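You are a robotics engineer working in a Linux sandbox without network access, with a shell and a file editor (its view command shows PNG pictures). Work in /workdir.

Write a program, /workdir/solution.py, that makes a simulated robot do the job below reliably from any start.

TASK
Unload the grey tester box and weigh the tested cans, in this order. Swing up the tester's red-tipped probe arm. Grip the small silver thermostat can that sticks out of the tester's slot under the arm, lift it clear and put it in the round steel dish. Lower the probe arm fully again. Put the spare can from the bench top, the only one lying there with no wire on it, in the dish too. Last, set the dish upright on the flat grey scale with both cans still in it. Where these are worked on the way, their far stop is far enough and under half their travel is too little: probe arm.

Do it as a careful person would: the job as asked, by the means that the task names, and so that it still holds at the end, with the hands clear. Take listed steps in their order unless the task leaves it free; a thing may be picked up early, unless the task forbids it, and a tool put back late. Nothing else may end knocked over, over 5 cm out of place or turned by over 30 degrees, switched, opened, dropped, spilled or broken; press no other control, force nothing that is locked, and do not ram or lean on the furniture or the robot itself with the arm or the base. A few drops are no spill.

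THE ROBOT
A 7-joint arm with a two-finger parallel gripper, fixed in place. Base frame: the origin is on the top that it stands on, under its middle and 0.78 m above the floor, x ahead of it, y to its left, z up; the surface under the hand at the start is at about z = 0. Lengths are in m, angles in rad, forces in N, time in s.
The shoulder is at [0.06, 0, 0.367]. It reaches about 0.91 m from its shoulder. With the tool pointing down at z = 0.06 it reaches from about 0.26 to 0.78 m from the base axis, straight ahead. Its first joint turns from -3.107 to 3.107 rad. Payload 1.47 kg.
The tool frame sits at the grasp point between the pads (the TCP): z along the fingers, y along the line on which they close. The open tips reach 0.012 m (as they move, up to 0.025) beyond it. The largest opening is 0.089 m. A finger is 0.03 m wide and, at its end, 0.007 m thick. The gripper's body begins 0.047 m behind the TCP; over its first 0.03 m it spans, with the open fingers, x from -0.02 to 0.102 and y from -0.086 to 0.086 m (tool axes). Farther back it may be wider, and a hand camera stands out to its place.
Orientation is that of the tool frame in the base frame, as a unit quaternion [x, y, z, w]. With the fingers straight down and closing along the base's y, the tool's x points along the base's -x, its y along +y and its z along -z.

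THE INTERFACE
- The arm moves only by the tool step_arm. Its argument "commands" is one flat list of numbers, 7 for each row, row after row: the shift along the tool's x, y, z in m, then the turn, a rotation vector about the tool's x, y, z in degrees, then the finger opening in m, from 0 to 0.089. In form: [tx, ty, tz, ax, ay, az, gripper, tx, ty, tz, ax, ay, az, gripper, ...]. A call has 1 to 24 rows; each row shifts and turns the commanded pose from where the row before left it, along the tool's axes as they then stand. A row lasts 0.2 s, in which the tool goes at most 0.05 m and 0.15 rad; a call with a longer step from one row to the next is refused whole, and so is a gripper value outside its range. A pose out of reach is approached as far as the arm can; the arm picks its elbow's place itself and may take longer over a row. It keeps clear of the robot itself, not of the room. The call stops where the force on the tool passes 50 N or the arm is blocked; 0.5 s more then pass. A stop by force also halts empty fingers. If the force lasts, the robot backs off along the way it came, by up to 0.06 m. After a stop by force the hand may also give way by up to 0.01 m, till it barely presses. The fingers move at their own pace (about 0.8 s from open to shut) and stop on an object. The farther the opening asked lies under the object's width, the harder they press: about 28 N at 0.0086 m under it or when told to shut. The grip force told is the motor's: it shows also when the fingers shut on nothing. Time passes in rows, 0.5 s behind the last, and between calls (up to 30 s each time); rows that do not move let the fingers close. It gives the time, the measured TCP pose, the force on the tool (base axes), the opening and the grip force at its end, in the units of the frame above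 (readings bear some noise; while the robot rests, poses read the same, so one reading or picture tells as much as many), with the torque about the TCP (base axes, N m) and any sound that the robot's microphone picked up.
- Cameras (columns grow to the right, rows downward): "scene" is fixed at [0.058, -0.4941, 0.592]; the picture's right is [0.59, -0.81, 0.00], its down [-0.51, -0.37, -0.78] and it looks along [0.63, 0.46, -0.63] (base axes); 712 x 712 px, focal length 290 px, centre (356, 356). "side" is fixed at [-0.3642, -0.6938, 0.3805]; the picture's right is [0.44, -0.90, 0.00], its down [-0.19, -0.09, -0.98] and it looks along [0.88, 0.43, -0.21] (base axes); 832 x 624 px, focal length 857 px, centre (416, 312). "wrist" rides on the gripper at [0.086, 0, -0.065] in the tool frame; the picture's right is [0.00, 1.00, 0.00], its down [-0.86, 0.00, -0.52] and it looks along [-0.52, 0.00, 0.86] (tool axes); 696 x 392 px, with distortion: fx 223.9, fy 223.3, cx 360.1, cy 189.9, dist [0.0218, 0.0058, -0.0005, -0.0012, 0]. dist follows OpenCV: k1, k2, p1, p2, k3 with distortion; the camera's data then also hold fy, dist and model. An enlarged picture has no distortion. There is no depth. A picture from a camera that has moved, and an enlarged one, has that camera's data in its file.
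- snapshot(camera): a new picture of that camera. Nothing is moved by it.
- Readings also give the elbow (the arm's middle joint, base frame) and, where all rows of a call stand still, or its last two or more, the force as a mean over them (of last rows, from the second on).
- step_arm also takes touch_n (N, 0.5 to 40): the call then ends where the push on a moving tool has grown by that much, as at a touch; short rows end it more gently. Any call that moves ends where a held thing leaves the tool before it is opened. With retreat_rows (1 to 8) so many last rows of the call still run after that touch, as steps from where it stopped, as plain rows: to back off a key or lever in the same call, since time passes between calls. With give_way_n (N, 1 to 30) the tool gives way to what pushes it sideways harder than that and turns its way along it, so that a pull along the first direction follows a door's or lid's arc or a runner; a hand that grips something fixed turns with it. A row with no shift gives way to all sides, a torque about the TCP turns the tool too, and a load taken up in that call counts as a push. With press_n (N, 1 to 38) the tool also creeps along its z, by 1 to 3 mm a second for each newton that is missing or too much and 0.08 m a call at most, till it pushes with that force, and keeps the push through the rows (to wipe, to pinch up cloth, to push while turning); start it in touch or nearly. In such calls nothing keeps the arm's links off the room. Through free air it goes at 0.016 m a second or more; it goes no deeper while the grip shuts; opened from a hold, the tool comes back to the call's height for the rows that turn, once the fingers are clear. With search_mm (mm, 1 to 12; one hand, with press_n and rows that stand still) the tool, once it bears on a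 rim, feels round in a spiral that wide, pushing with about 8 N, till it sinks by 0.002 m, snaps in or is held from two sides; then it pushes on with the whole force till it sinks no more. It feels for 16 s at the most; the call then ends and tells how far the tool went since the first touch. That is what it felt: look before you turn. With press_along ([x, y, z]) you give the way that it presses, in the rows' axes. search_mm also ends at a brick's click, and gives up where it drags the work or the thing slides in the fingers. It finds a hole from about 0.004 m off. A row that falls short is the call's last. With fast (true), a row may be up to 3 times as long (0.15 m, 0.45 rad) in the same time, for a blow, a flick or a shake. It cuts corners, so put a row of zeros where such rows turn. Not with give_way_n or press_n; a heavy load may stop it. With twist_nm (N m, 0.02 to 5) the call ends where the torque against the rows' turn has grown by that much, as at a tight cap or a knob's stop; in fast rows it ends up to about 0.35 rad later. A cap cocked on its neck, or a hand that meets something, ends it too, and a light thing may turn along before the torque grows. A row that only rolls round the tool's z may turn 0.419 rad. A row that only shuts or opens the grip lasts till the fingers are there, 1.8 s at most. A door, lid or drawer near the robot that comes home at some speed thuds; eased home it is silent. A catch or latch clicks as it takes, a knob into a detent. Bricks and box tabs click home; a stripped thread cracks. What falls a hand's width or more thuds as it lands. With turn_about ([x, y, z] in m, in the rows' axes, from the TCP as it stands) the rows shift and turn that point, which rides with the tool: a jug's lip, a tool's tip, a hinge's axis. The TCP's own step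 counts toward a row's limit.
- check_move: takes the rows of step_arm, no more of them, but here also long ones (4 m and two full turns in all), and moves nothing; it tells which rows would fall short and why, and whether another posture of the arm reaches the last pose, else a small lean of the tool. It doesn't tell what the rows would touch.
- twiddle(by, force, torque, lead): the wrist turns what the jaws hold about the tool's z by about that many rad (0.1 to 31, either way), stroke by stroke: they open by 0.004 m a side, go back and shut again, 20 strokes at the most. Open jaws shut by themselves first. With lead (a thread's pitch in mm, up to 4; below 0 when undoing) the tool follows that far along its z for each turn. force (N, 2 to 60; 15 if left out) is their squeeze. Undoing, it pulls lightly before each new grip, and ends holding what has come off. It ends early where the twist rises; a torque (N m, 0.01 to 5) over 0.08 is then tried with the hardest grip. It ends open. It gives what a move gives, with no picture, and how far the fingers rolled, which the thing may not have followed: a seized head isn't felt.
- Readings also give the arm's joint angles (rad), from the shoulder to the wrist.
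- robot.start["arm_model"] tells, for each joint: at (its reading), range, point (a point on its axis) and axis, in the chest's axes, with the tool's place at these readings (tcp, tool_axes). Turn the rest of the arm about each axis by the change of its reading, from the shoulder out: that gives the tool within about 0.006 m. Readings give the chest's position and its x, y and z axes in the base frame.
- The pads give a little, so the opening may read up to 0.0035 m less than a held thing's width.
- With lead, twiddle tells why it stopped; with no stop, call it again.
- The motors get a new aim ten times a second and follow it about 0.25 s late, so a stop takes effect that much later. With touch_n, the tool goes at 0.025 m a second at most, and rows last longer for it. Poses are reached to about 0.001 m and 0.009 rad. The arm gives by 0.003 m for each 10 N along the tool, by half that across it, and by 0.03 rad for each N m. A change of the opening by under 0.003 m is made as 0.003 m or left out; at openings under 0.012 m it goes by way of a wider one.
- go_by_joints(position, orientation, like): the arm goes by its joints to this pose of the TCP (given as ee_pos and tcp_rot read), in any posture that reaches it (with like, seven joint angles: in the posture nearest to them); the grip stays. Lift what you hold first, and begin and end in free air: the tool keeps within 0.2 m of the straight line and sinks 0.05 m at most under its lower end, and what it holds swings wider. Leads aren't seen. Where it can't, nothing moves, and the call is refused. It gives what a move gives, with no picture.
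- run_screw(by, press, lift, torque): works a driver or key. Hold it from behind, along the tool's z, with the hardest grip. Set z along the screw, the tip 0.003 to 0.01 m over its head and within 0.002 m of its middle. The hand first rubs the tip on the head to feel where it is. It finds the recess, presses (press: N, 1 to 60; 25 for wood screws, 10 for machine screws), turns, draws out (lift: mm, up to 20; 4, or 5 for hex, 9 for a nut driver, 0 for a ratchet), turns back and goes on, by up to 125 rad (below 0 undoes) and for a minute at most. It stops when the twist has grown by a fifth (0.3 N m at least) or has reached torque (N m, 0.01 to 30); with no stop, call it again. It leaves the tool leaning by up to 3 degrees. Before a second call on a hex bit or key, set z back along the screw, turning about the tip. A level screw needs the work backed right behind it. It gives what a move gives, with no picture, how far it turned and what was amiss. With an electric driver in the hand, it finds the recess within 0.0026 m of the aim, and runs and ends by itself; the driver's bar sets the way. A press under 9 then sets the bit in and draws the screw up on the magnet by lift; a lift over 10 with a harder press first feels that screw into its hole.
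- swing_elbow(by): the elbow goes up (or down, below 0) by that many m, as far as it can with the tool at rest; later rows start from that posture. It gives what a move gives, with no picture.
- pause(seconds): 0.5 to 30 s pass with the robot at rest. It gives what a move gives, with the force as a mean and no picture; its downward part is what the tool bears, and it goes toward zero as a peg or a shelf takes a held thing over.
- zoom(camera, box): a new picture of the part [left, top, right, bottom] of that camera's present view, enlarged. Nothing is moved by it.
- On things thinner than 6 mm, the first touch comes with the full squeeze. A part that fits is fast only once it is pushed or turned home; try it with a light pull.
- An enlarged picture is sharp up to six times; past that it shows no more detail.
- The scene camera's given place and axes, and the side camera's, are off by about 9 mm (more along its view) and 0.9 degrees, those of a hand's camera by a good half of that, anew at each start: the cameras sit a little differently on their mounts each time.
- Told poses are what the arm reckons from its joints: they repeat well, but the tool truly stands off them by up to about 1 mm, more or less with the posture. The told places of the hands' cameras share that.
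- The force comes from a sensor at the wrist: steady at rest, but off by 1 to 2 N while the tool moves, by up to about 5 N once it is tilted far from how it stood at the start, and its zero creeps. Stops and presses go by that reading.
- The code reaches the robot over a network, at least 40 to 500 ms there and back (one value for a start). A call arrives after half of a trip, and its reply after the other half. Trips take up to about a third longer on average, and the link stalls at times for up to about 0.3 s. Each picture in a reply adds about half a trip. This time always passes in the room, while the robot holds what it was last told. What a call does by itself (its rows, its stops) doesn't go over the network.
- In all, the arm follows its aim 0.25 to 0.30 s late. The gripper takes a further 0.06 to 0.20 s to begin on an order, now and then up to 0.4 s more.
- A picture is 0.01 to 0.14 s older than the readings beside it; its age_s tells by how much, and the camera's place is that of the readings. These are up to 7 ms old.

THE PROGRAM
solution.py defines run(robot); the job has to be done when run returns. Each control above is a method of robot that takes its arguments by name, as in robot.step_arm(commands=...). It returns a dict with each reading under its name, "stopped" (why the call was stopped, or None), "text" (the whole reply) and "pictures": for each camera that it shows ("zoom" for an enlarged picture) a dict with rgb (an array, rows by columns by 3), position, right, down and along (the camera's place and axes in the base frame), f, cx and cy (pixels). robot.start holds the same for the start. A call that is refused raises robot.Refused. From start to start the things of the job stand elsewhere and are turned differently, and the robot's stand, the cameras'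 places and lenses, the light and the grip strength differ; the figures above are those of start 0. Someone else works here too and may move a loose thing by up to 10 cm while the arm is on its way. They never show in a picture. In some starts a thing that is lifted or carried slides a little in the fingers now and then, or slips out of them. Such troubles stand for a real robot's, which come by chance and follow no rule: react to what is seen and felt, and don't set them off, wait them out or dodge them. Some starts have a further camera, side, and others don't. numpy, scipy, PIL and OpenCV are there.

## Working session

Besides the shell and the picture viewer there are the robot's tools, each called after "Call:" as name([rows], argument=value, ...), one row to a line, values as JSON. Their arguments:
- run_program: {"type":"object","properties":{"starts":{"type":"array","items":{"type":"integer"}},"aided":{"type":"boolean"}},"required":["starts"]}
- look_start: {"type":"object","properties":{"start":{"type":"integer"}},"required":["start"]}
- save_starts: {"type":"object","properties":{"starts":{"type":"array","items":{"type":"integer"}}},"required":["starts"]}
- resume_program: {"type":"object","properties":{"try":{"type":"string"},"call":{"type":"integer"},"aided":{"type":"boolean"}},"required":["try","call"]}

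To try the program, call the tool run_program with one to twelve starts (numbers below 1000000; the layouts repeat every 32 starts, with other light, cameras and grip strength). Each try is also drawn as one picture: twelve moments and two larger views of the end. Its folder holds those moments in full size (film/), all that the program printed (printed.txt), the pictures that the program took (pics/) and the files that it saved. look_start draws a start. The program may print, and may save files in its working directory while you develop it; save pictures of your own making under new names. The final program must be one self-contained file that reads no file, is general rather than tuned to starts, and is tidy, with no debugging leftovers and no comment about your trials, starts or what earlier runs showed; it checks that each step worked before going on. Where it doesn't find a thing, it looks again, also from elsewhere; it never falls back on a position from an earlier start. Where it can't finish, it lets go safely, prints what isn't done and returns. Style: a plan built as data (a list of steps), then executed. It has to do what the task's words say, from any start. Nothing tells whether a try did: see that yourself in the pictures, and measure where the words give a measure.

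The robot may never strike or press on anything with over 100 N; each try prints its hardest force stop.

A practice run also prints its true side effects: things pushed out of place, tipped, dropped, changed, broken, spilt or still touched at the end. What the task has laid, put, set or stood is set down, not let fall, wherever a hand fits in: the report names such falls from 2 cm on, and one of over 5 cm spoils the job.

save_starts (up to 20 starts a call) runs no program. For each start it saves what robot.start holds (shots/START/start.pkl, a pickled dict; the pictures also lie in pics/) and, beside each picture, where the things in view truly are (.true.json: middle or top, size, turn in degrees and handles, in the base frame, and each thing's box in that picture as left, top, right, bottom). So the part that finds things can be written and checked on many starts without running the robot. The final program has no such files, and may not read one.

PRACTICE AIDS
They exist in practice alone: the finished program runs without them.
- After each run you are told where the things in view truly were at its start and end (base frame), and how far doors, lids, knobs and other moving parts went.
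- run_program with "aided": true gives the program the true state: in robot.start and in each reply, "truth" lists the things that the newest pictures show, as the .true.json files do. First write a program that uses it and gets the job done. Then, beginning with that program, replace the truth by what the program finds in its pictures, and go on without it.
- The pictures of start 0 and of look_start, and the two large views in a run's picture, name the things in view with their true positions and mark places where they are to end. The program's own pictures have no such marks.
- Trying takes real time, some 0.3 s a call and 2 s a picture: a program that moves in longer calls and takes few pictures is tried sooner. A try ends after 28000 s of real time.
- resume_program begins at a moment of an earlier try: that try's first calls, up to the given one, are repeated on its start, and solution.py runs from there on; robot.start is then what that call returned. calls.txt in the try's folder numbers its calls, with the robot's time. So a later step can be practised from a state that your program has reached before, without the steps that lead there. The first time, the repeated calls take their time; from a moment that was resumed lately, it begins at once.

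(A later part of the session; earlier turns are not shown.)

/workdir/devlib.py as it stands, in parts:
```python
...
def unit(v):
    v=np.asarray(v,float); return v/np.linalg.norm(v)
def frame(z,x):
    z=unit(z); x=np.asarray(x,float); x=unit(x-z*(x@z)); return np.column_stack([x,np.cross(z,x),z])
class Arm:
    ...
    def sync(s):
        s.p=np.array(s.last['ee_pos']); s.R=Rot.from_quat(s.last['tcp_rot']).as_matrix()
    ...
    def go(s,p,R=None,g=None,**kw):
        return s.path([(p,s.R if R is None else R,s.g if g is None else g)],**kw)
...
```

View /workdir/v/a.jpg

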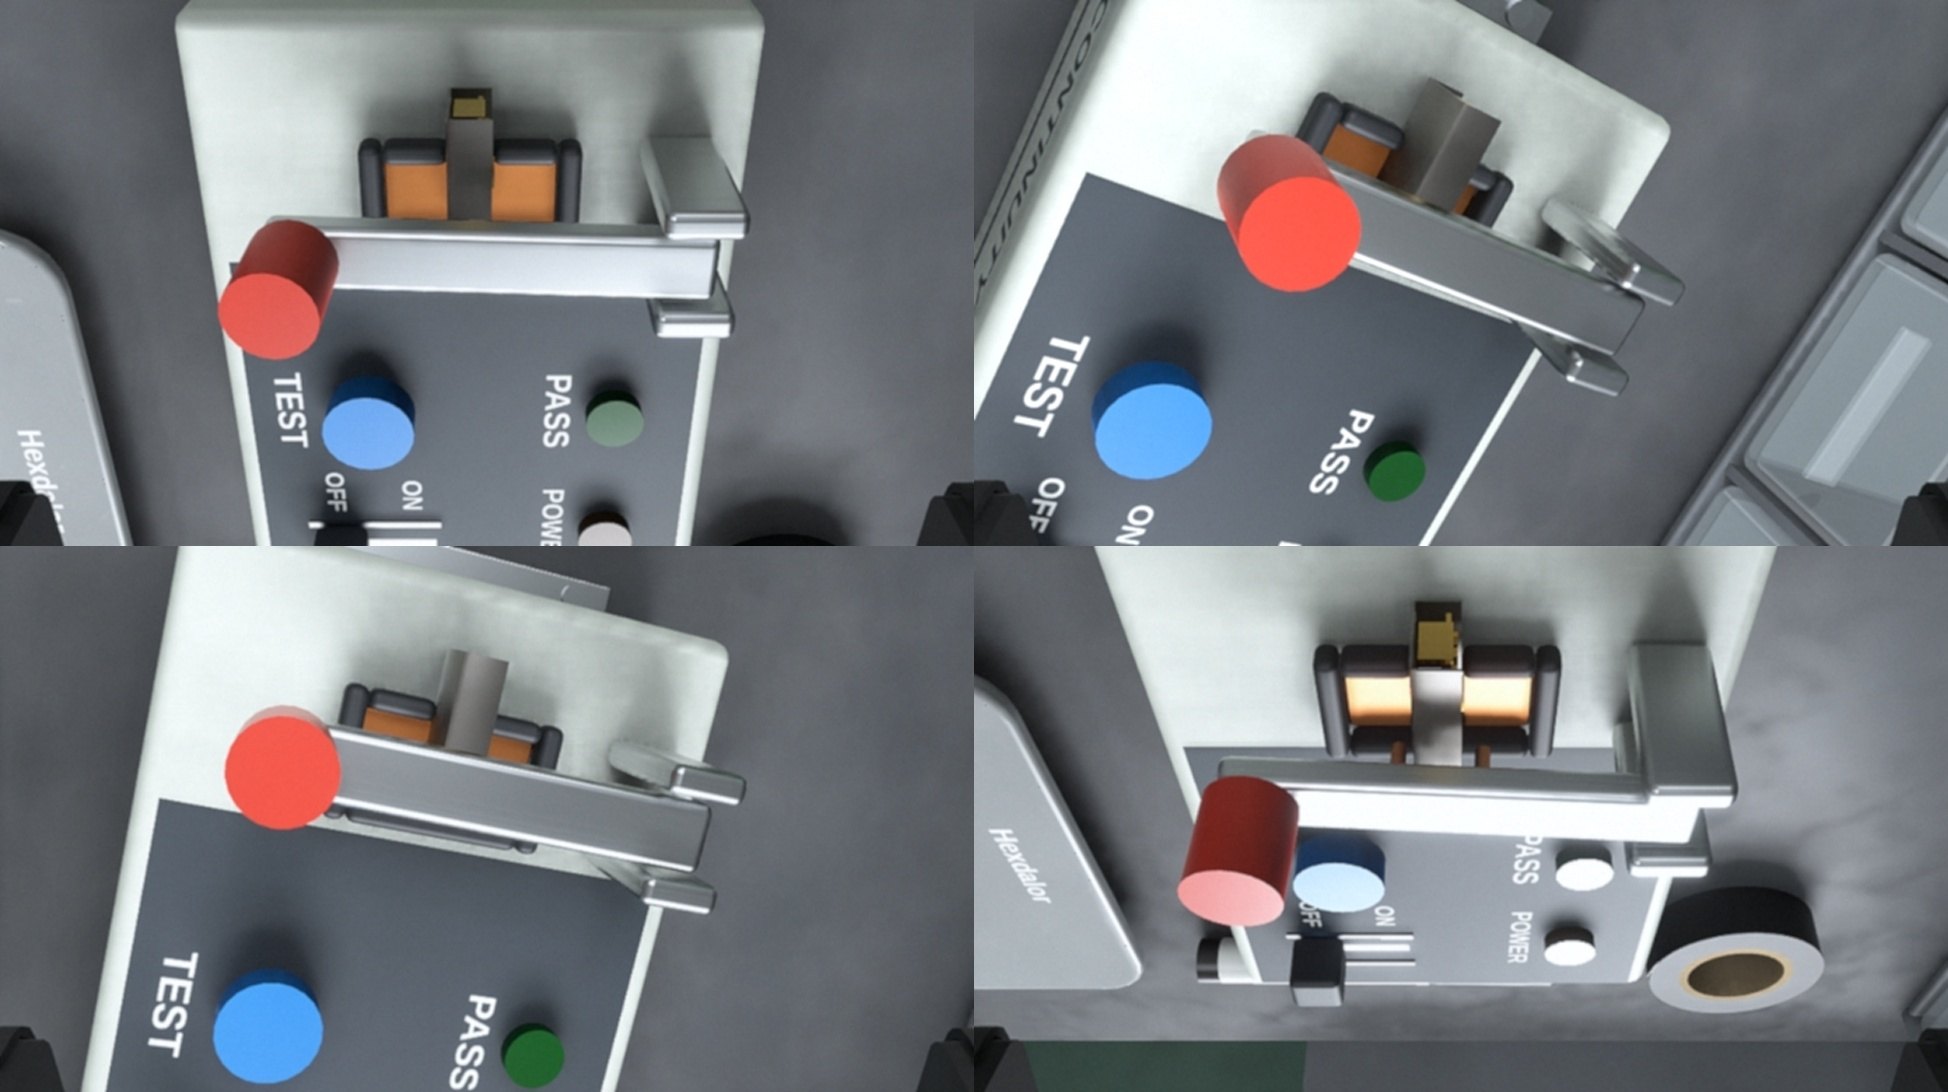

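View /workdir/runs/002_start1/film.png

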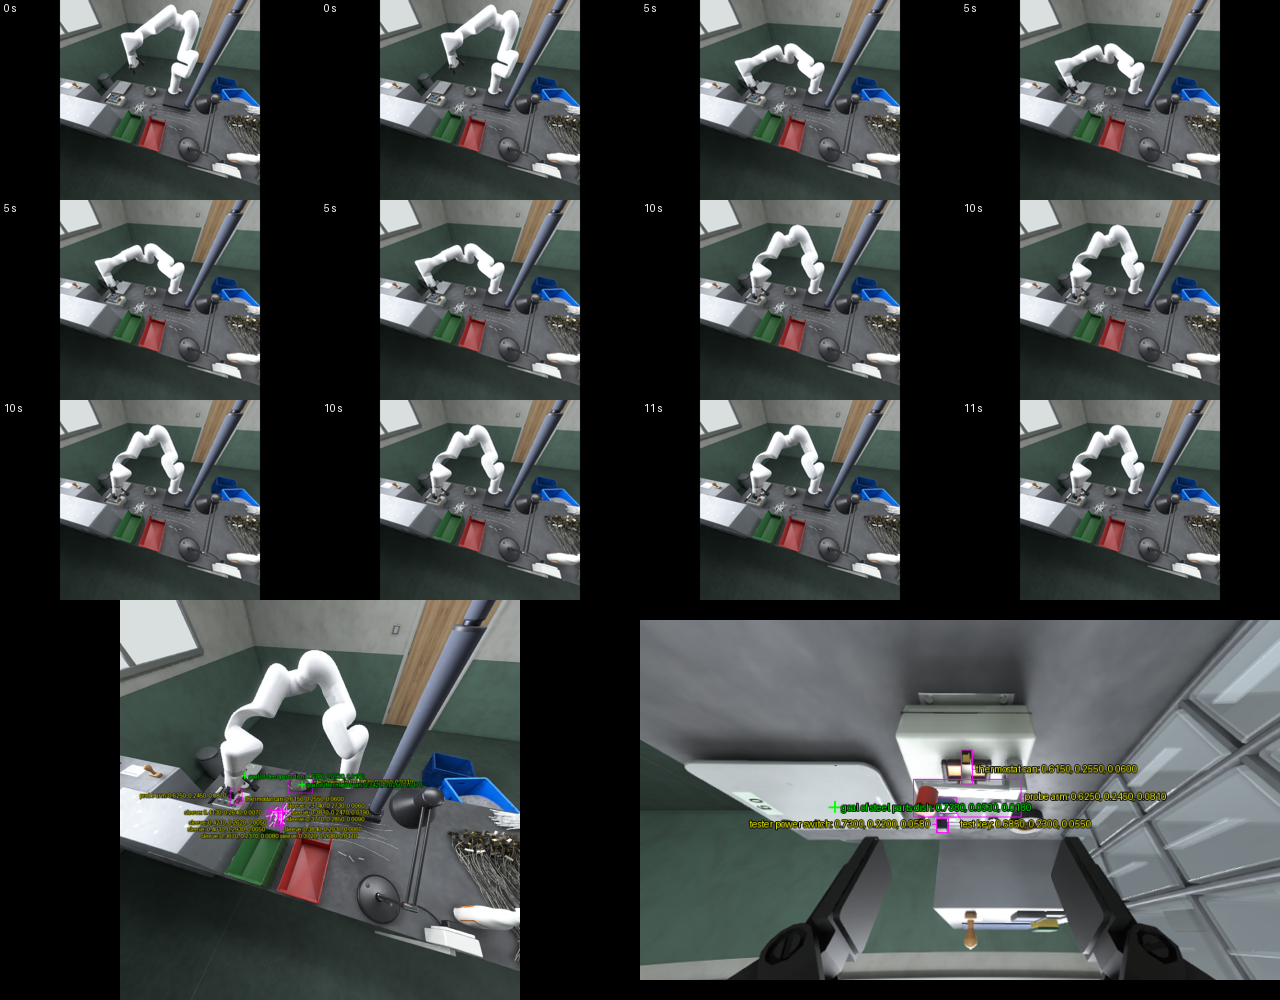

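```bash
cd /workdir; cat > kin.py <<'E'
import numpy as np, pickle
from scipy.spatial.transform import Rotation as Rot
from scipy.optimize import least_squares
from devlib import *
class Kin:
    def __init__(s,start):
        m=start['arm_model']; s.at=np.array(m['at']); s.rng=np.array(m['range']); s.pt=np.array(m['point'])+start['chest position']; s.ax=np.array([unit(a) for a in m['axis']])
        s.tcp=np.array(m['tcp'])+start['chest position']; s.R=Rot.from_matrix(np.array(m['tool_axes']).T).as_matrix()
    def fk(s,q,full=False):
        R=np.eye(3); t=np.zeros(3); P=[];A=[]
        for i in range(7):
            P.append(R@s.pt[i]+t); A.append(R@s.ax[i])
            Q=Rot.from_rotvec(s.ax[i]*(q[i]-s.at[i])).as_matrix()
            t=t+R@(s.pt[i]-Q@s.pt[i]); R=R@Q
        if full: return R@s.tcp+t,R@s.R,np.array(P),np.array(A)
        return R@s.tcp+t,R@s.R
    def ik(s,p,R,q0):
        def f(q):
            a,B=s.fk(q); return np.r_[a-p,0.2*Rot.from_matrix(B@R.T).as_rotvec(),1e-4*(q-q0)]
        r=least_squares(f,np.clip(q0,s.rng[:,0]+1e-3,s.rng[:,1]-1e-3),bounds=(s.rng[:,0],s.rng[:,1]))
        return r.x,np.linalg.norm(r.fun[:6])
if __name__=='__main__':
    np.set_printoptions(precision=3,suppress=True,linewidth=150)
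    st=pickle.load(open('shots/0/start.pkl','rb')); k=Kin(st)
    print(*k.fk(np.zeros(7),True),sep='\n')
    for s in range(20):
        d=pickle.load(open(f'shots/{s}/start.pkl','rb')); print(s,np.array(d['joint angles']),d['elbow'],d['chest position'], np.abs(k.fk(d['joint angles'])[0]-d['ee_pos']).max().round(4))
    for z in (0.03,0.09,0.16,0.25,0.35):
        for tilt in (-30,-15,0,15,30,45,60):
            t=np.radians(tilt); R=frame([np.sin(t),0,-np.cos(t)],[1,0,0]); ok=[]
            for x in list(np.arange(0.14,0.34,0.02))+list(np.arange(0.6,1.0,0.01)):
                q,e=k.ik(np.array([x,0,z]),R,np.array([0,0.4,0,1.2,0,0.8,0]))
                if e<5e-4 and abs(q[2])<0.3: ok.append(x)
            print(z,tilt,np.round([min(ok),max(ok)],2))
E
python3 kin.py
```

```text
[-0.041 -0.     1.249]
[[-1.  0. -0.]
 [-0. -1. -0.]
 [-0. -0.  1.]]
[[ 0.06   0.     0.367]
 [ 0.06   0.     0.367]
 [ 0.06   0.     0.66 ]
 [ 0.113 -0.     0.66 ]
 [ 0.035 -0.     1.002]
 [ 0.035 -0.     1.002]
 [-0.041 -0.     1.099]]
[[ 0.  0.  1.]
 [ 0.  1.  0.]
 [-0. -0.  1.]
 [-0.  1.  0.]
 [ 0. -0.  1.]
 [-0.  1.  0.]
 [-0. -0.  1.]]
0 [ 1.211 -0.719 -0.757  2.313 -0.476  1.412 -2.468] [0.0359, -0.1658, 0.6129] [0.0001, -0.0, 0.367] 0.0001
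1 [ 1.148 -0.382 -0.988  2.295 -0.358  1.094 -2.775] [0.0662, -0.0929, 0.6501] [-0.0002, 0.0001, 0.3668] 0.0009
2 [-1.189 -0.464  0.087  2.304  0.04   1.302  2.019] [0.0331, 0.0798, 0.6521] [-0.0002, -0.0, 0.367] 0.0003
3 [ 1.517 -0.717 -0.977  2.129 -0.578  1.484 -2.409] [0.094, -0.172, 0.6071] [-0.0, 0.0001, 0.3668] 0.0003
4 [ 1.415 -0.787 -1.061  2.072 -0.668  1.534 -2.599] [0.076, -0.1941, 0.5919] [0.0001, 0.0001, 0.367] 0.0003
5 [-1.7    0.951  1.95   2.292 -0.873  1.414 -2.484] [0.079, -0.232, 0.5529] [0.0001, -0.0001, 0.3672] 0.0005
6 [ 0.15  -1.019  0.099  3.157  0.093  1.365 -0.162] [-0.1609, -0.0279, 0.565] [0.0, 0.0002, 0.3668] 0.0003
7 [-1.773 -0.944  1.213  2.227  0.873  1.438  2.211] [0.1539, 0.2122, 0.554] [0.0001, -0.0001, 0.3671] 0.0004
8 [ 0.403  0.059  0.197  2.011 -0.012  1.073 -2.536] [0.119, 0.0361, 0.6559] [0.0, 0.0, 0.3669] 0.0001
9 [-0.56  -0.033  0.037  1.89   0.002  1.286  2.616] [0.097, -0.021, 0.6619] [-0.0001, 0.0001, 0.367] 0.0006
10 [ 1.637 -0.588 -1.154  2.255 -0.572  1.21  -2.372] [0.1179, -0.141, 0.623] [0.0001, -0.0001, 0.3669] 0.0002
11 [-1.524  0.691  1.785  2.154 -0.714  1.255 -2.553] [0.1201, -0.175, 0.6001] [0.0001, -0.0001, 0.3669] 0.0004
12 [-0.932  0.072  0.422  2.047 -0.033  1.031  2.651] [0.118, -0.042, 0.6561] [0.0001, -0.0, 0.3669] 0.0005
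13 [ 0.702 -0.278  0.117  2.395  0.037  1.023 -2.347] [0.033, -0.0151, 0.6631] [-0.0001, -0.0, 0.3671] 0.0004
14 [-0.96  -0.257  0.478  2.185  0.126  1.189  2.599] [0.063, 0.0381, 0.6621] [0.0, -0.0, 0.3669] 0.0001
15 [ 1.503 -0.677 -1.147  2.105 -0.62   1.393 -2.56 ] [0.097, -0.169, 0.609] [-0.0002, 0.0001, 0.3671] 0.0003
16 [ 0.904 -0.187  0.105  2.218  0.023  1.107 -2.143] [0.0538, 0.0011, 0.6648] [0.0, 0.0, 0.367] 0.0008
17 [-0.684 -0.119  0.106  1.969  0.014  1.292  2.56 ] [0.077, -0.0062, 0.6642] [0.0002, 0.0002, 0.3669] 0.0004
18 [ 0.799 -0.215 -0.192  2.18  -0.044  1.175 -2.513] [0.0588, -0.0159, 0.664] [0.0, 0.0001, 0.367] 0.0006
19 [ 1.607 -0.819 -0.86   2.299 -0.588  1.471 -2.136] [0.1068, -0.1891, 0.592] [0.0, -0.0001, 0.367] 0.0002
0.03 -30 [0.14 0.64]
0.03 -15 [0.14 0.71]
0.03 0 [0.28 0.77]
0.03 15 [0.6  0.83]
0.03 30 [0.6  0.87]
0.03 45 [0.6 0.9]
0.03 60 [0.6  0.89]
0.09 -30 [0.2  0.65]
0.09 -15 [0.3  0.71]
0.09 0 [0.6  0.78]
0.09 15 [0.6  0.84]
0.09 30 [0.64 0.89]
0.09 45 [0.6  0.91]
0.09 60 [0.6  0.92]
0.16 -30 [0.14 0.65]
0.16 -15 [0.26 0.71]
0.16 0 [0.6  0.78]
0.16 15 [0.6  0.84]
0.16 30 [0.6  0.89]
0.16 45 [0.6  0.93]
0.16 60 [0.6  0.94]
0.25 -30 [0.14 0.63]
0.25 -15 [0.14 0.7 ]
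0.25 0 [0.6  0.77]
0.25 15 [0.6  0.83]
0.25 30 [0.6  0.89]
0.25 45 [0.6  0.93]
0.25 60 [0.6  0.95]
0.35 -30 [0.14 0.6 ]
0.35 -15 [0.14 0.67]
0.35 0 [0.14 0.74]
0.35 15 [0.14 0.81]
0.35 30 [0.16 0.87]
0.35 45 [0.6  0.92]
0.35 60 [0.6  0.95]
```

```bash
cd /workdir
cat > body.py <<'E'
def run(robot):
    a=Arm(robot)
    R=frame([0,0,-1],[1,0,0])
    q=Rot.from_matrix(R).as_quat()
    r=robot.go_by_joints(position=[0.36,-0.10,0.25],orientation=list(q),like=[-0.3,-0.1,0,2.3,0,0.9,-0.3])
    print(r['text']); a.last=r; a.sync()
    def proj(cam,P):
        d=P-cam['position']; return np.array([cam['cx']+cam['f']*(d@cam['right'])/(d@cam['along']),cam['cy']+cam['f']*(d@cam['down'])/(d@cam['along'])])
    cam=robot.start['pictures']['side']
    print(cam['position'],cam['along'])
    def shot():
        c=a.p+[0,0,0.06]; u=proj(cam,c); h=0.125*cam['f']/((c-cam['position'])@cam['along'])
        robot.zoom(camera='side',box=[int(u[0]-h*1.2),int(u[1]-h),int(u[0]+h*1.2),int(u[1]+h)])
    p=np.array([0.45,0.0,0.22])
    v=p-cam['position']; v[2]=0; v=unit(v)
    R1=frame([0,0,-1],v)
    for g in (0.089,0.03,0.0):
        a.go(p,R1,g); a.go(p,R1,g); robot.pause(seconds=1); shot(); robot.snapshot(camera='wrist')
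    R2=frame([0,0,-1],np.cross([0,0,1],v)*np.sign(np.cross([0,0,1],v)[0]))
    a.go(p,R2,0.03); shot()
    # finger length
    for g in (0.0,0.012,0.02,0.03,0.045,0.06,0.089):
        a.go([0.33,-0.06,0.045],R,g); a.go(a.p,R,g)
        r=a.go([0.33,-0.06,0.0],R,g,step=0.004,touch_n=2)
        print('G',g,r['opening'],r['ee_pos'],r['force'])
        a.go([0.33,-0.06,0.045],R,g)
    print(r['text'])
E
cat devlib.py body.py > solution.py
```

```text
(no output)
```

Call:
run_program(starts=[8], aided=true)

```text
start 8: the program ran to its end; ended at 56 s after 46 calls; force stops 0; side effects: none; picture: runs/003_start8/film.png
truly, at the start (base frame, m): probe arm middle [0.775, 0.245, 0.081], turned to -3.0 degrees (shut -3.0, open 100.0); thermostat can middle [0.765, 0.255, 0.06], turned 0.0 degrees; steel parts dish middle [0.602, -0.041, 0.021], turned 175.0 degrees; thermostat can middle [0.695, 0.144, 0.009], turned 48.0 degrees; counting scale pan top [0.874, 0.053, 0.018], turned 0.0 degrees; sleeve middle [0.531, 0.247, 0.019], turned 17.0 degrees; thermostat middle [0.416, 0.259, 0.009], turned 91.0 degrees; sleeve middle [0.522, 0.268, 0.011], turned 113.0 degrees; sleeve middle [0.527, 0.285, 0.009], turned -29.0 degrees; sleeve middle [0.517, 0.237, 0.008], turned -77.0 degrees; sleeve middle [0.489, 0.247, 0.002], turned 62.0 degrees; sleeve middle [0.524, 0.273, 0.006], turned -89.0 degrees; sleeve middle [0.507, 0.254, 0.002], turned -111.0 degrees; thermostat middle [0.399, 0.327, 0.009], turned 82.0 degrees; sleeve middle [0.511, 0.223, 0.006], turned 104.0 degrees; sleeve middle [0.534, 0.293, 0.006], turned -92.0 degrees
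truly, at the end (base frame, m): probe arm middle [0.775, 0.245, 0.081], turned to -3.0 degrees (shut -3.0, open 100.0); thermostat can middle [0.765, 0.255, 0.06], turned 0.0 degrees; steel parts dish middle [0.602, -0.041, 0.021], turned 175.0 degrees; thermostat can middle [0.695, 0.144, 0.009], turned 48.0 degrees; counting scale pan top [0.874, 0.053, 0.018], turned 0.0 degrees; thermostat middle [0.409, 0.185, 0.009], turned 92.0 degrees; lead wire middle [0.175, 0.179, 0.002]; thermostat middle [0.376, 0.223, 0.009], turned 97.0 degrees; lead wire middle [0.143, 0.209, 0.002]; thermostat middle [0.416, 0.259, 0.009], turned 91.0 degrees; sleeve middle [0.511, 0.223, 0.006], turned 104.0 degrees; lead wire middle [0.183, 0.245, 0.002]; sleeve middle [0.489, 0.247, 0.002], turned 62.0 degrees; sleeve middle [0.517, 0.237, 0.008], turned -77.0 degrees; thermostat middle [0.364, 0.293, 0.009], turned 99.0 degrees; sleeve middle [0.507, 0.254, 0.002], turned -111.0 degrees
truly, parts that move: probe arm turns from -3 (shut) to 100 (open) degrees: -3 at the start, -3 to -3 on the way, -3 at the end
3303 -0.0597  0.0458] err [0.0003 0.0003 0.0008] 0.004 F [0.0, 0.2, 0.1] open 0.0599 0.0 q [-0.127, 0.271, 0.012, 2.878, 0.387, -0.01, -0.503] elb [0.1881, -0.0161, 0.635] t 46.6
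at [ 0.3302 -0.0606  0.0458] err [-0.0001 -0.0009  0.    ] 0.01 F [0.2, 0.1, 0.6] open 0.0599 0.0 q [-0.11, 0.271, -0.007, 2.871, 0.379, 0.007, -0.506] elb [0.1879, -0.0148, 0.6352] t 47.4
STOP stopped in row 8: the force on the tool changed by as much as was asked; the commanded pose now lies on the row's line, as far along as the tool got
at [ 0.3306 -0.0602  0.0212] err [ 0.0006 -0.0002  0.0212] 0.006 F [-0.3, 0.4, 1.3] open 0.0599 0.0 q [-0.215, 0.4, 0.093, 2.838, 0.382, -0.096, -0.511] elb [0.2199, -0.03, 0.6171] t 49.6
G 0.06 0.0599 [0.3306, -0.0602, 0.0212] [-0.3, 0.4, 1.3]
at [ 0.3294 -0.0595  0.0452] err [-0.0006  0.0005  0.0002] 0.004 F [0.7, 0.4, 0.2] open 0.0599 0.0 q [-0.133, 0.274, 0.019, 2.88, 0.389, -0.016, -0.501] elb [0.1892, -0.016, 0.635] t 50.4
at [ 0.3306 -0.0604  0.0446] err [ 0.0006 -0.0004 -0.0004] 0.004 F [-0.1, 0.3, 0.0] open 0.0887 0.0 q [-0.134, 0.278, 0.019, 2.876, 0.387, -0.016, -0.503] elb [0.1899, -0.0161, 0.6339] t 51.8
at [ 0.3309 -0.0604  0.0447] err [0.0003 0.     0.0001] 0.004 F [0.0, 0.6, -0.1] open 0.0887 0.0 q [-0.115, 0.276, -0.002, 2.869, 0.382, 0.0, -0.499] elb [0.19, -0.0152, 0.6351] t 52.5
STOP stopped in row 11: the force on the tool changed by as much as was asked; the commanded pose now lies on the row's line, as far along as the tool got
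at [ 0.3293 -0.0609  0.0122] err [-0.0007 -0.0009  0.0122] 0.004 F [-0.5, 0.0, 1.6] open 0.0887 0.1 q [-0.251, 0.447, 0.119, 2.829, 0.368, -0.136, -0.511] elb [0.23, -0.0369, 0.6091] t 55.2
G 0.089 0.0887 [0.3293, -0.0609, 0.0122] [-0.5, 0.0, 1.6]
at [ 0.3296 -0.0593  0.0453] err [-0.0004  0.0007  0.0003] 0.006 F [0.0, 0.2, 0.0] open 0.0887 0.2 q [-0.141, 0.272, 0.026, 2.882, 0.386, -0.017, -0.501] elb [0.188, -0.0169, 0.6351] t 56.0
time: 55.2
ee_pos: [0.3293, -0.0609, 0.0122]
tcp_rot: [1.0, 0.0, -0.002, -0.001]
force: [-0.5, 0.0, 1.6]
wrist_torque: [0.0, -0.08, 0.01]
opening: 0.0887
grip_force: 0.1
joint angles: [-0.251, 0.447, 0.119, 2.829, 0.368, -0.136, -0.511]
elbow: [0.23, -0.0369, 0.6091]
joints allow a turn about the tool's z of: [4.538, -5.76]
chest position: [0.0, 0.0, 0.3669]
chest axes: [[1.0, 0.0, 0.0], [0.0, 1.0, 0.0], [0.0, 0.0, 1.0]]
stopped in row 11: the force on the tool changed by as much as was asked; the commanded pose now lies on the row's line, as far along as the tool got
```

```bash
cd /workdir; cat > tile.py <<'E'
import sys,cv2,numpy as np
# usage: tile.py out ncol width files...
out,n,w=sys.argv[1],int(sys.argv[2]),int(sys.argv[3])
ims=[cv2.imread(f) for f in sys.argv[4:]]
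ims=[cv2.resize(i,(w,round(i.shape[0]*w/i.shape[1])),interpolation=cv2.INTER_AREA if w<i.shape[1] else cv2.INTER_CUBIC) for i in ims]
for i,f in zip(ims,sys.argv[4:]): cv2.putText(i,'/'.join(f.split('/')[-3:]).replace('pics/','').replace('.png',''),(3,12),0,0.45,(0,255,255),1)
h=max(i.shape[0] for i in ims); ims=[np.pad(i,((0,h-i.shape[0]),(0,0),(0,0))) for i in ims]
while len(ims)%n: ims.append(ims[0]*0)
cv2.imwrite(out,np.vstack([np.hstack(ims[i:i+n]) for i in range(0,len(ims),n)]))
E
grep '^G' runs/003_start8/printed.txt; head -24 runs/003_start8/printed.txt | cut -c1-220; python3 tile.py v/a.jpg 2 800 runs/003_start8/pics/*zoom.png; python3 tile.py v/b.jpg 2 696 runs/003_start8/pics/*wrist.png; cat runs/003_start8/pics/*zoom.json
```

```text
G 0.0 0.0 [0.3296, -0.0593, 0.0244] [-0.3, 0.0, -0.2]
G 0.012 0.0121 [0.3292, -0.0594, 0.0253] [-0.7, 0.5, 1.3]
G 0.02 0.02 [0.3304, -0.0594, 0.0254] [-0.6, 0.6, 1.1]
G 0.03 0.0301 [0.3298, -0.0591, 0.0248] [-0.9, 0.7, 1.4]
G 0.045 0.0448 [0.3303, -0.0596, 0.0236] [0.0, 0.4, 0.1]
G 0.06 0.0599 [0.3306, -0.0602, 0.0212] [-0.3, 0.4, 1.3]
G 0.089 0.0887 [0.3293, -0.0609, 0.0122] [-0.5, 0.0, 1.6]
time: 3.4
ee_pos: [0.36, -0.1001, 0.2501]
tcp_rot: [1.0, 0.001, 0.0, 0.0]
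force: [-0.2, 0.6, -0.2]
wrist_torque: [-0.08, -0.02, -0.01]
opening: 0.0887
grip_force: 0.0
joint angles: [-0.082, -0.436, -0.239, 2.686, -0.131, 0.885, -0.22]
elbow: [-0.0189, -0.0062, 0.6541]
chest position: [0.0, 0.0, 0.3669]
chest axes: [[1.0, 0.0, 0.0], [0.0, 1.0, 0.0], [0.0, 0.0, 1.0]]
[ 0.4122 -0.6191  0.4864] [ 0.2334  0.8921 -0.3869]
at [0.4506 0.     0.2199] err [ 0.0006  0.     -0.0001] 0.002 F [-0.4, -0.3, -0.1] open 0.0887 0.1 q [0.288, -0.099, -0.286, 2.484, -0.044, 0.756, -1.477] elb [0.0839, -0.008, 0.664] t 6.4
at [ 4.503e-01 -2.000e-04  2.200e-01] err [ 0.0003 -0.0002  0.    ] 0.002 F [-0.2, -0.1, -0.1] open 0.0887 0.0 q [0.286, -0.101, -0.286, 2.485, -0.044, 0.756, -1.475] elb [0.0839, -0.008, 0.664] t 7.2
at [4.491e-01 1.000e-04 2.198e-01] err [-0.0009  0.0001 -0.0002] 0.007 F [-0.1, -0.2, 0.0] open 0.0301 0.0 q [0.286, -0.106, -0.288, 2.491, -0.035, 0.752, -1.485] elb [0.0831, -0.0093, 0.664] t 10.3
at [ 4.501e-01 -1.000e-04  2.198e-01] err [ 0.0001 -0.0001 -0.0002] 0.002 F [-0.3, 0.2, 0.2] open 0.0301 0.1 q [0.286, -0.101, -0.284, 2.485, -0.045, 0.756, -1.473] elb [0.084, -0.008, 0.6641] t 11.1
at [ 4.503e-01 -2.000e-04  2.209e-01] err [ 0.0003 -0.0002  0.0009] 0.002 F [0.0, 0.2, 0.0] open 0.0 21.5 q [0.286, -0.103, -0.284, 2.485, -0.045, 0.757, -1.473] elb [0.083, -0.0089, 0.664] t 14.1
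at [ 4.503e-01 -1.000e-04  2.198e-01] err [ 0.0003 -0.0001 -0.0002] 0.002 F [-0.1, 0.2, -0.2] open 0.0 22.2 q [0.286, -0.101, -0.284, 2.485, -0.045, 0.754, -1.473] elb [0.0839, -0.0081, 0.6641] t 14.9
at [4.503e-01 4.000e-04 2.195e-01] err [ 0.0003  0.0004 -0.0005] 0.006 F [-0.1, 0.1, 0.1] open 0.0301 0.1 q [0.18, -0.101, -0.178, 2.491, -0.031, 0.749, 0.084] elb [0.0829, -0.0051, 0.6641] t 19.8
at [ 0.3301 -0.0597  0.0445] err [ 0.0001  0.0003 -0.0005] 0.008 F [0.2, 0.5, 1.3] open 0.0 22.1 q [-0.159, 0.278, 0.04, 2.873, 0.4, -0.01, -0.518] elb [0.189, -0.018, 0.6349] t 21.7
at [ 0.3298 -0.0594  0.0444] err [-0.0003  0.0003 -0.0001] 0.003 F [-0.3, -0.1, 0.1] open 0.0 22.6 q [-0.119, 0.278, 0.009, 2.875, 0.394, -0.009, -0.506] elb [0.1899, -0.0148, 0.6349] t 22.5
STOP stopped in row 7: the force on the tool changed by as much as was asked; the commanded pose now lies on the row's line, as far along as the tool got
at [ 0.3296 -0.0593  0.0244] err [-0.0004  0.0007  0.0244] 0.003 F [-0.3, 0.0, -0.2] open 0.0 22.8 q [-0.209, 0.384, 0.094, 2.848, 0.391, -0.094, -0.513] elb [0.216, -0.0279, 0.619] t 24.5
G 0.0 0.0 [0.3296, -0.0593, 0.0244] [-0.3, 0.0, -0.2]
{"position": [0.4122, -0.6191, 0.4864], "right": [0.9674, -0.2531, 0.0], "down": [-0.0979, -0.3743, -0.9221], "along": [0.2334, 0.8921, -0.3869], "f": 1602.8, "cx": 716.5, "cy": 425.7, "age_s": 0.049}{"position": [0.4122, -0.6191, 0.4864], "right": [0.9674, -0.2531, 0.0], "down": [-0.0979, -0.3743, -0.9221], "along": [0.2334, 0.8921, -0.3869], "f": 1602.8, "cx": 717.6, "cy": 425.7, "age_s": 0.047}{"position": [0.4122, -0.6191, 0.4864], "right": [0.9674, -0.2531, 0.0], "down": [-0.0979, -0.3743, -0.9221], "along": [0.2334, 0.8921, -0.3869], "f": 1602.8, "cx": 716.5, "cy": 425.7, "age_s": 0.102}{"position": [0.4122, -0.6191, 0.4864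], "right": [0.9674, -0.2531, 0.0], "down": [-0.0979, -0.3743, -0.9221], "along": [0.2334, 0.8921, -0.3869], "f": 1602.8, "cx": 717.6, "cy": 425.7, "age_s": 0.077}
```

View /workdir/v/a.jpg

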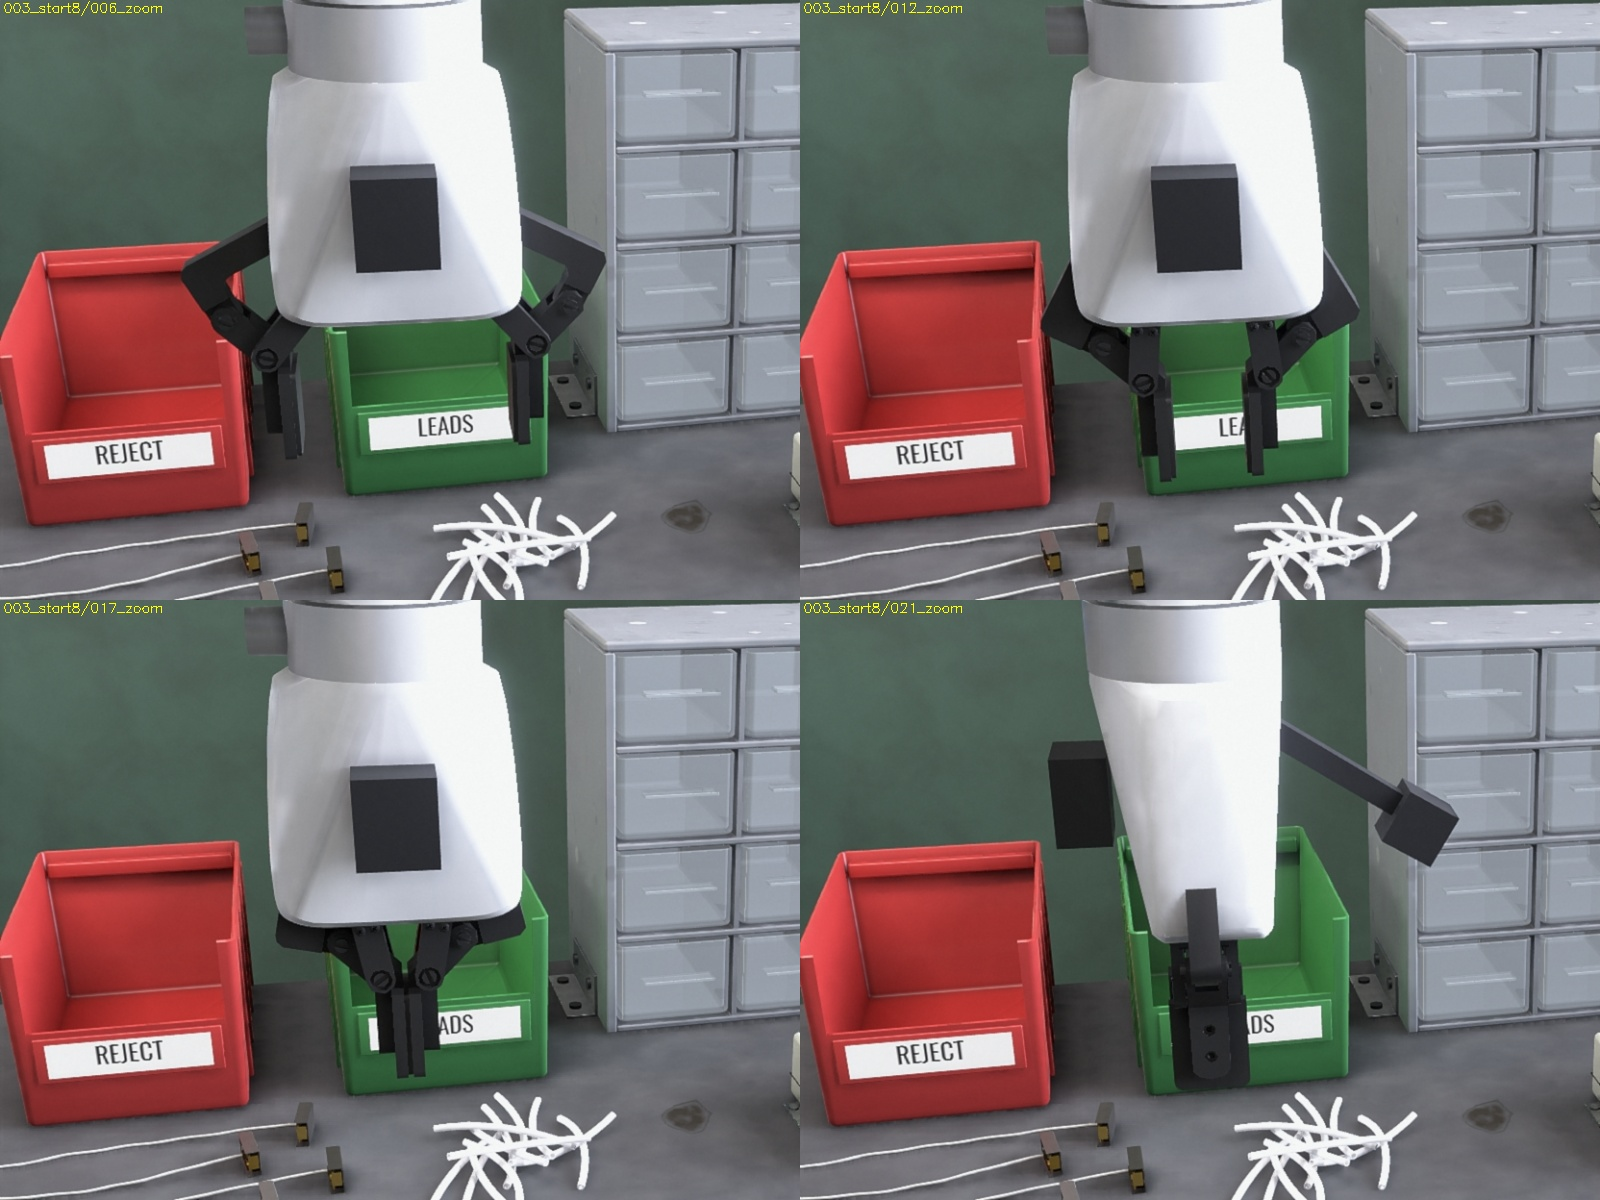

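View /workdir/v/b.jpg

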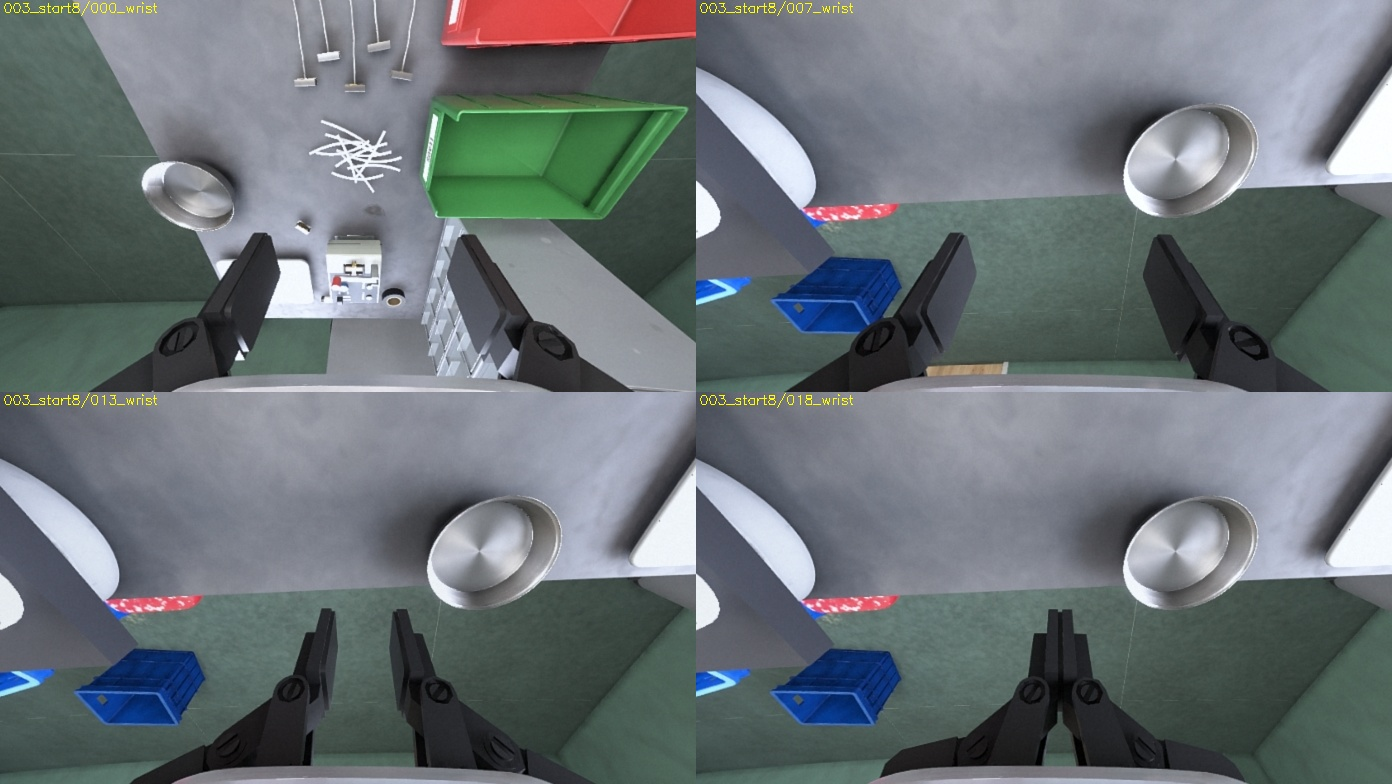

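```bash
cd /workdir
cat > devlib.py <<'E'
import numpy as np, pickle, json
from scipy.spatial.transform import Rotation as Rot
UP=np.array([0,0,1.])
def unit(v):
    v=np.asarray(v,float); return v/np.linalg.norm(v)
def frame(z,x):
    z=unit(z); x=np.asarray(x,float); x=unit(x-z*(x@z)); return np.column_stack([x,np.cross(z,x),z])
def rot(axis,deg): return Rot.from_rotvec(unit(axis)*np.radians(deg)).as_matrix()
def hd(deg): return np.array([np.cos(np.radians(deg)),np.sin(np.radians(deg)),0])
CAMT=Rot.from_matrix(np.array([[0,1,0],[-.8556,0,-.5176],[-.5176,0,.8556]]).T).as_matrix()
def campose(cam,target,top):
    al=unit(np.asarray(target)-cam); d=-np.asarray(top,float); d=unit(d-al*(d@al)); r=np.cross(d,al)
    R=np.column_stack([r,d,al])@CAMT.T
    return cam-R@np.array([0.086,0,-0.065]),R
class Arm:
    def __init__(s,robot):
        s.r=robot; s.last=robot.start; s.sync(); s.g=0.089 if robot.start['opening']>0.085 else robot.start['opening']
    def meas(s): return np.array(s.last['ee_pos']),Rot.from_quat(s.last['tcp_rot']).as_matrix()
    def sync(s): s.p,s.R=s.meas()
    def rows(s,way,step=0.04,turn=0.13):
        p,R=s.p,s.R; out=[]
        for q,Q,g in way:
            q=np.asarray(q,float)
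            rv=Rot.from_matrix(R.T@Q).as_rotvec()
            n=max(1,int(np.ceil(max(np.linalg.norm(q-p)/step,np.linalg.norm(rv)/turn))))
            d=(q-p)/n; dR=Rot.from_rotvec(rv/n).as_matrix()
            for i in range(n):
                out.append([*(R.T@d),*np.degrees(rv/n),g]); R=R@dR
            p,R=q,Q
        return out
    def joints(s,p,R,like):
        s.last=s.r.go_by_joints(position=[float(x) for x in p],orientation=[float(x) for x in Rot.from_matrix(R).as_quat()],like=like); s.p,s.R=np.array(p,float),R; s.show('joints',(p,R))
    def check(s,way):
        return s.r.check_move(commands=[float(x) for r in s.rows(way,9,9) for x in r])
    def show(s,tag,goal):
        p,R=s.meas(); l=s.last
        print(f"{tag:10s} p",np.round(p,4).tolist(),'err',np.round((p-goal[0])*1000,1).tolist(),round(Rot.from_matrix(R.T@goal[1]).magnitude(),3),'F',l['force'],'T',l['wrist_torque'],'g',l['opening'],l['grip_force'],'q',np.round(l['joint angles'],1).tolist(),'t',l['time'],[x for x in l['text'].split('\n') if ':' not in x[:24] and not x.startswith(('joints allow','stopped'))] or '')
    def path(s,way,step=0.04,turn=0.13,tag='',**kw):
        rows=s.rows(way,step,turn)
        for i in range(0,len(rows),24):
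            s.last=s.r.step_arm(commands=[float(x) for r in rows[i:i+24] for x in r],**kw)
            if s.last['stopped']: print('STOP',s.last['stopped']); break
        s.g=way[-1][2]; s.p,s.R=np.array(way[-1][0],float),way[-1][1]
        s.show(tag,way[-1])
        if s.last['stopped'] or 'out of reach' in s.last['text']: s.sync()
        return s.last
    def go(s,p,R=None,g=None,**kw):
        return s.path([(p,s.R if R is None else R,s.g if g is None else g)],**kw)
    def grip(s,g): return s.go(s.p,s.R,g,tag='grip')
def things(rep,name): return [t for t in rep['truth'] if t['name']==name]
def proj(cam,P):
    d=P-cam['position']; return np.array([cam['cx']+cam['f']*(d@cam['right'])/(d@cam['along']),cam['cy']+cam['f']*(d@cam['down'])/(d@cam['along'])])
def peek(robot,c,half=0.1,name='side'):
    cam=robot.start['pictures'][name]; u=proj(cam,c); h=half*cam['f']/((c-cam['position'])@cam['along'])
    try: robot.zoom(camera=name,box=[int(u[0]-h*1.2),int(u[1]-h),int(u[0]+h*1.2),int(u[1]+h)])
    except robot.Refused as e: print(e)
E
cat > body.py <<'E'
def run(robot):
    a=Arm(robot); st=robot.start
    pa=things(st,'probe arm')[0]; piv=np.array(pa['pivot']); u=-unit(pa['axis']); w=np.cross(UP,u)
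    cans=sorted(things(st,'thermostat can'),key=lambda t:-t['centre'][2]); dish=np.array(things(st,'steel parts dish')[0]['centre']); dish[2]=0
    pan=np.array(things(st,'counting scale pan')[0]['top'])
    p,R=campose(np.array([0.5,0,0.5]),[0.5,0,0],[1,0,0]); a.joints(p,R,[0,-0.4,0,2.0,0,1.0,0])
    def knob(deg): return piv+rot(-u,deg+3)@(-0.079*w+0.011*UP)
    far=np.hypot(*knob(100)[:2])
    t=np.clip((far-0.74)/0.1,0,1)
    R=rot(u,22*t)@rot(-w,13*t)@frame(-UP,-w)
    def tcp(c,R,depth): return c+R[:,2]*(depth-0.025)
    print(a.check([(tcp(knob(-3),R,0.013),R,0.04),(tcp(knob(100),R,0.013),R,0.04),(np.array([0.9,0,0.1]),R,0.04)]))
    def swing(d0,d1):
        k=tcp(knob(d0),R,0.013)
        a.go(k-0.07*R[:,2],R,0.04,tag='over knob'); a.go(k,step=0.015,tag='at knob'); a.grip(0.008); peek(robot,piv+0.03*UP)
        ds=np.linspace(d0,d1,21)[1:]
        for i in range(0,20,4):
            a.path([(tcp(knob(d),R,0.013),R,a.g) for d in ds[i:i+4]]+[(tcp(knob(ds[i+3]),R,0.013),R,a.g)]*2,tag=f'swing {ds[i+3]:.0f}')
        peek(robot,piv+0.03*UP)
        a.grip(0.035); a.go(a.p-0.06*R[:,2],tag='off')
        print([t['now'] for t in things(robot.snapshot(camera='wrist'),'probe arm')])
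    swing(-3,100)
    c=np.array(cans[0]['centre']); ax=hd(cans[0]['yaw']); ax*=np.sign(ax@u)
    Rc=frame(-UP*np.cos(0.52)+ax*np.sin(0.52),ax)
    k=tcp(c-0.003*ax+0.0015*UP,Rc,0)
    a.go(a.p-0.06*u-0.04*w,tag='back'); a.go(k-0.07*Rc[:,2],Rc,0.025,tag='over can'); robot.zoom(camera='wrist',box=[260,130,460,250])
    a.go(k,step=0.01,tag='at can',touch_n=4); a.grip(0); peek(robot,piv+0.03*UP); robot.zoom(camera='wrist',box=[280,160,440,280])
    a.go(a.p+0.02*UP,step=0.005,tag='lift'); a.go(a.p+0.03*UP-0.05*u,tag='lift');robot.zoom(camera='wrist',box=[280,160,440,280])
    def put(Rh,lift,off,yaw):
        Rp=rot(UP,yaw)@Rh; k=tcp(dish+off*Rp[:,1]+(lift)*UP,Rp,0)
        a.go(k+0.08*UP,Rp,tag='over dish'); a.go(k+0.015*UP,tag='low'); a.go(k-0.006*UP,step=0.003,touch_n=2,tag='down'); a.grip(0.022); a.go(a.p+0.1*UP,tag='up'); robot.snapshot(camera='wrist')
    put(Rc,0.0105,0.018,0 if np.hypot(*dish[:2])>0.45 else 90)
    a.go(tcp(knob(100),R,0.013)-0.07*R[:,2]-0.08*u-0.05*w,R,tag='via')
    swing(100,-3)
    c=np.array(cans[1]['centre']); ax=hd(cans[1]['yaw']); ax*=np.sign(ax@c)
    Rs=frame(-UP,ax); k=tcp(c-0.005*UP,Rs,0)
    a.go(k+0.14*UP,Rs,0.03,tag='over spare'); a.go(k+0.02*UP); a.go(k,step=0.01,touch_n=4,tag='at spare'); a.grip(0); a.go(a.p+0.08*UP,tag='lift')
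    put(Rs,0.004,-0.018,0)
    for sl in (15,):
        out=-unit(dish)
        if np.hypot(*dish[:2])<0.45: out=rot(UP,-80)@out
        def rim(c,out,z):
            Rd=frame(-UP*np.cos(np.radians(sl))-out*np.sin(np.radians(sl)),np.cross(UP,out))
            return tcp(c+out*0.072+UP*(0.042+z),Rd,0.022),Rd
        k,Rd=rim(dish,out,0)
        a.go(k-0.08*Rd[:,2],Rd,0.03,tag='over rim'); robot.snapshot(camera='wrist'); peek(robot,dish,0.08); a.go(k,step=0.01,touch_n=4,tag='at rim'); a.grip(0); peek(robot,dish,0.08)
        a.go(a.p+0.05*UP,step=0.01,tag='lift'); peek(robot,dish+0.05*UP,0.08); robot.snapshot(camera='wrist')
        k,Rd=rim(pan,-unit(pan*[1,1,0]),0)
        a.go(k+0.03*UP,Rd,step=0.02,turn=0.08,tag='over pan'); a.go(k-0.01*UP,step=0.003,touch_n=3,tag='down'); peek(robot,pan,0.08); a.grip(0.025); a.go(a.p-0.08*Rd[:,2],tag='off'); robot.snapshot(camera='wrist')
E
cat devlib.py body.py > solution.py
```

```text
(no output)
```

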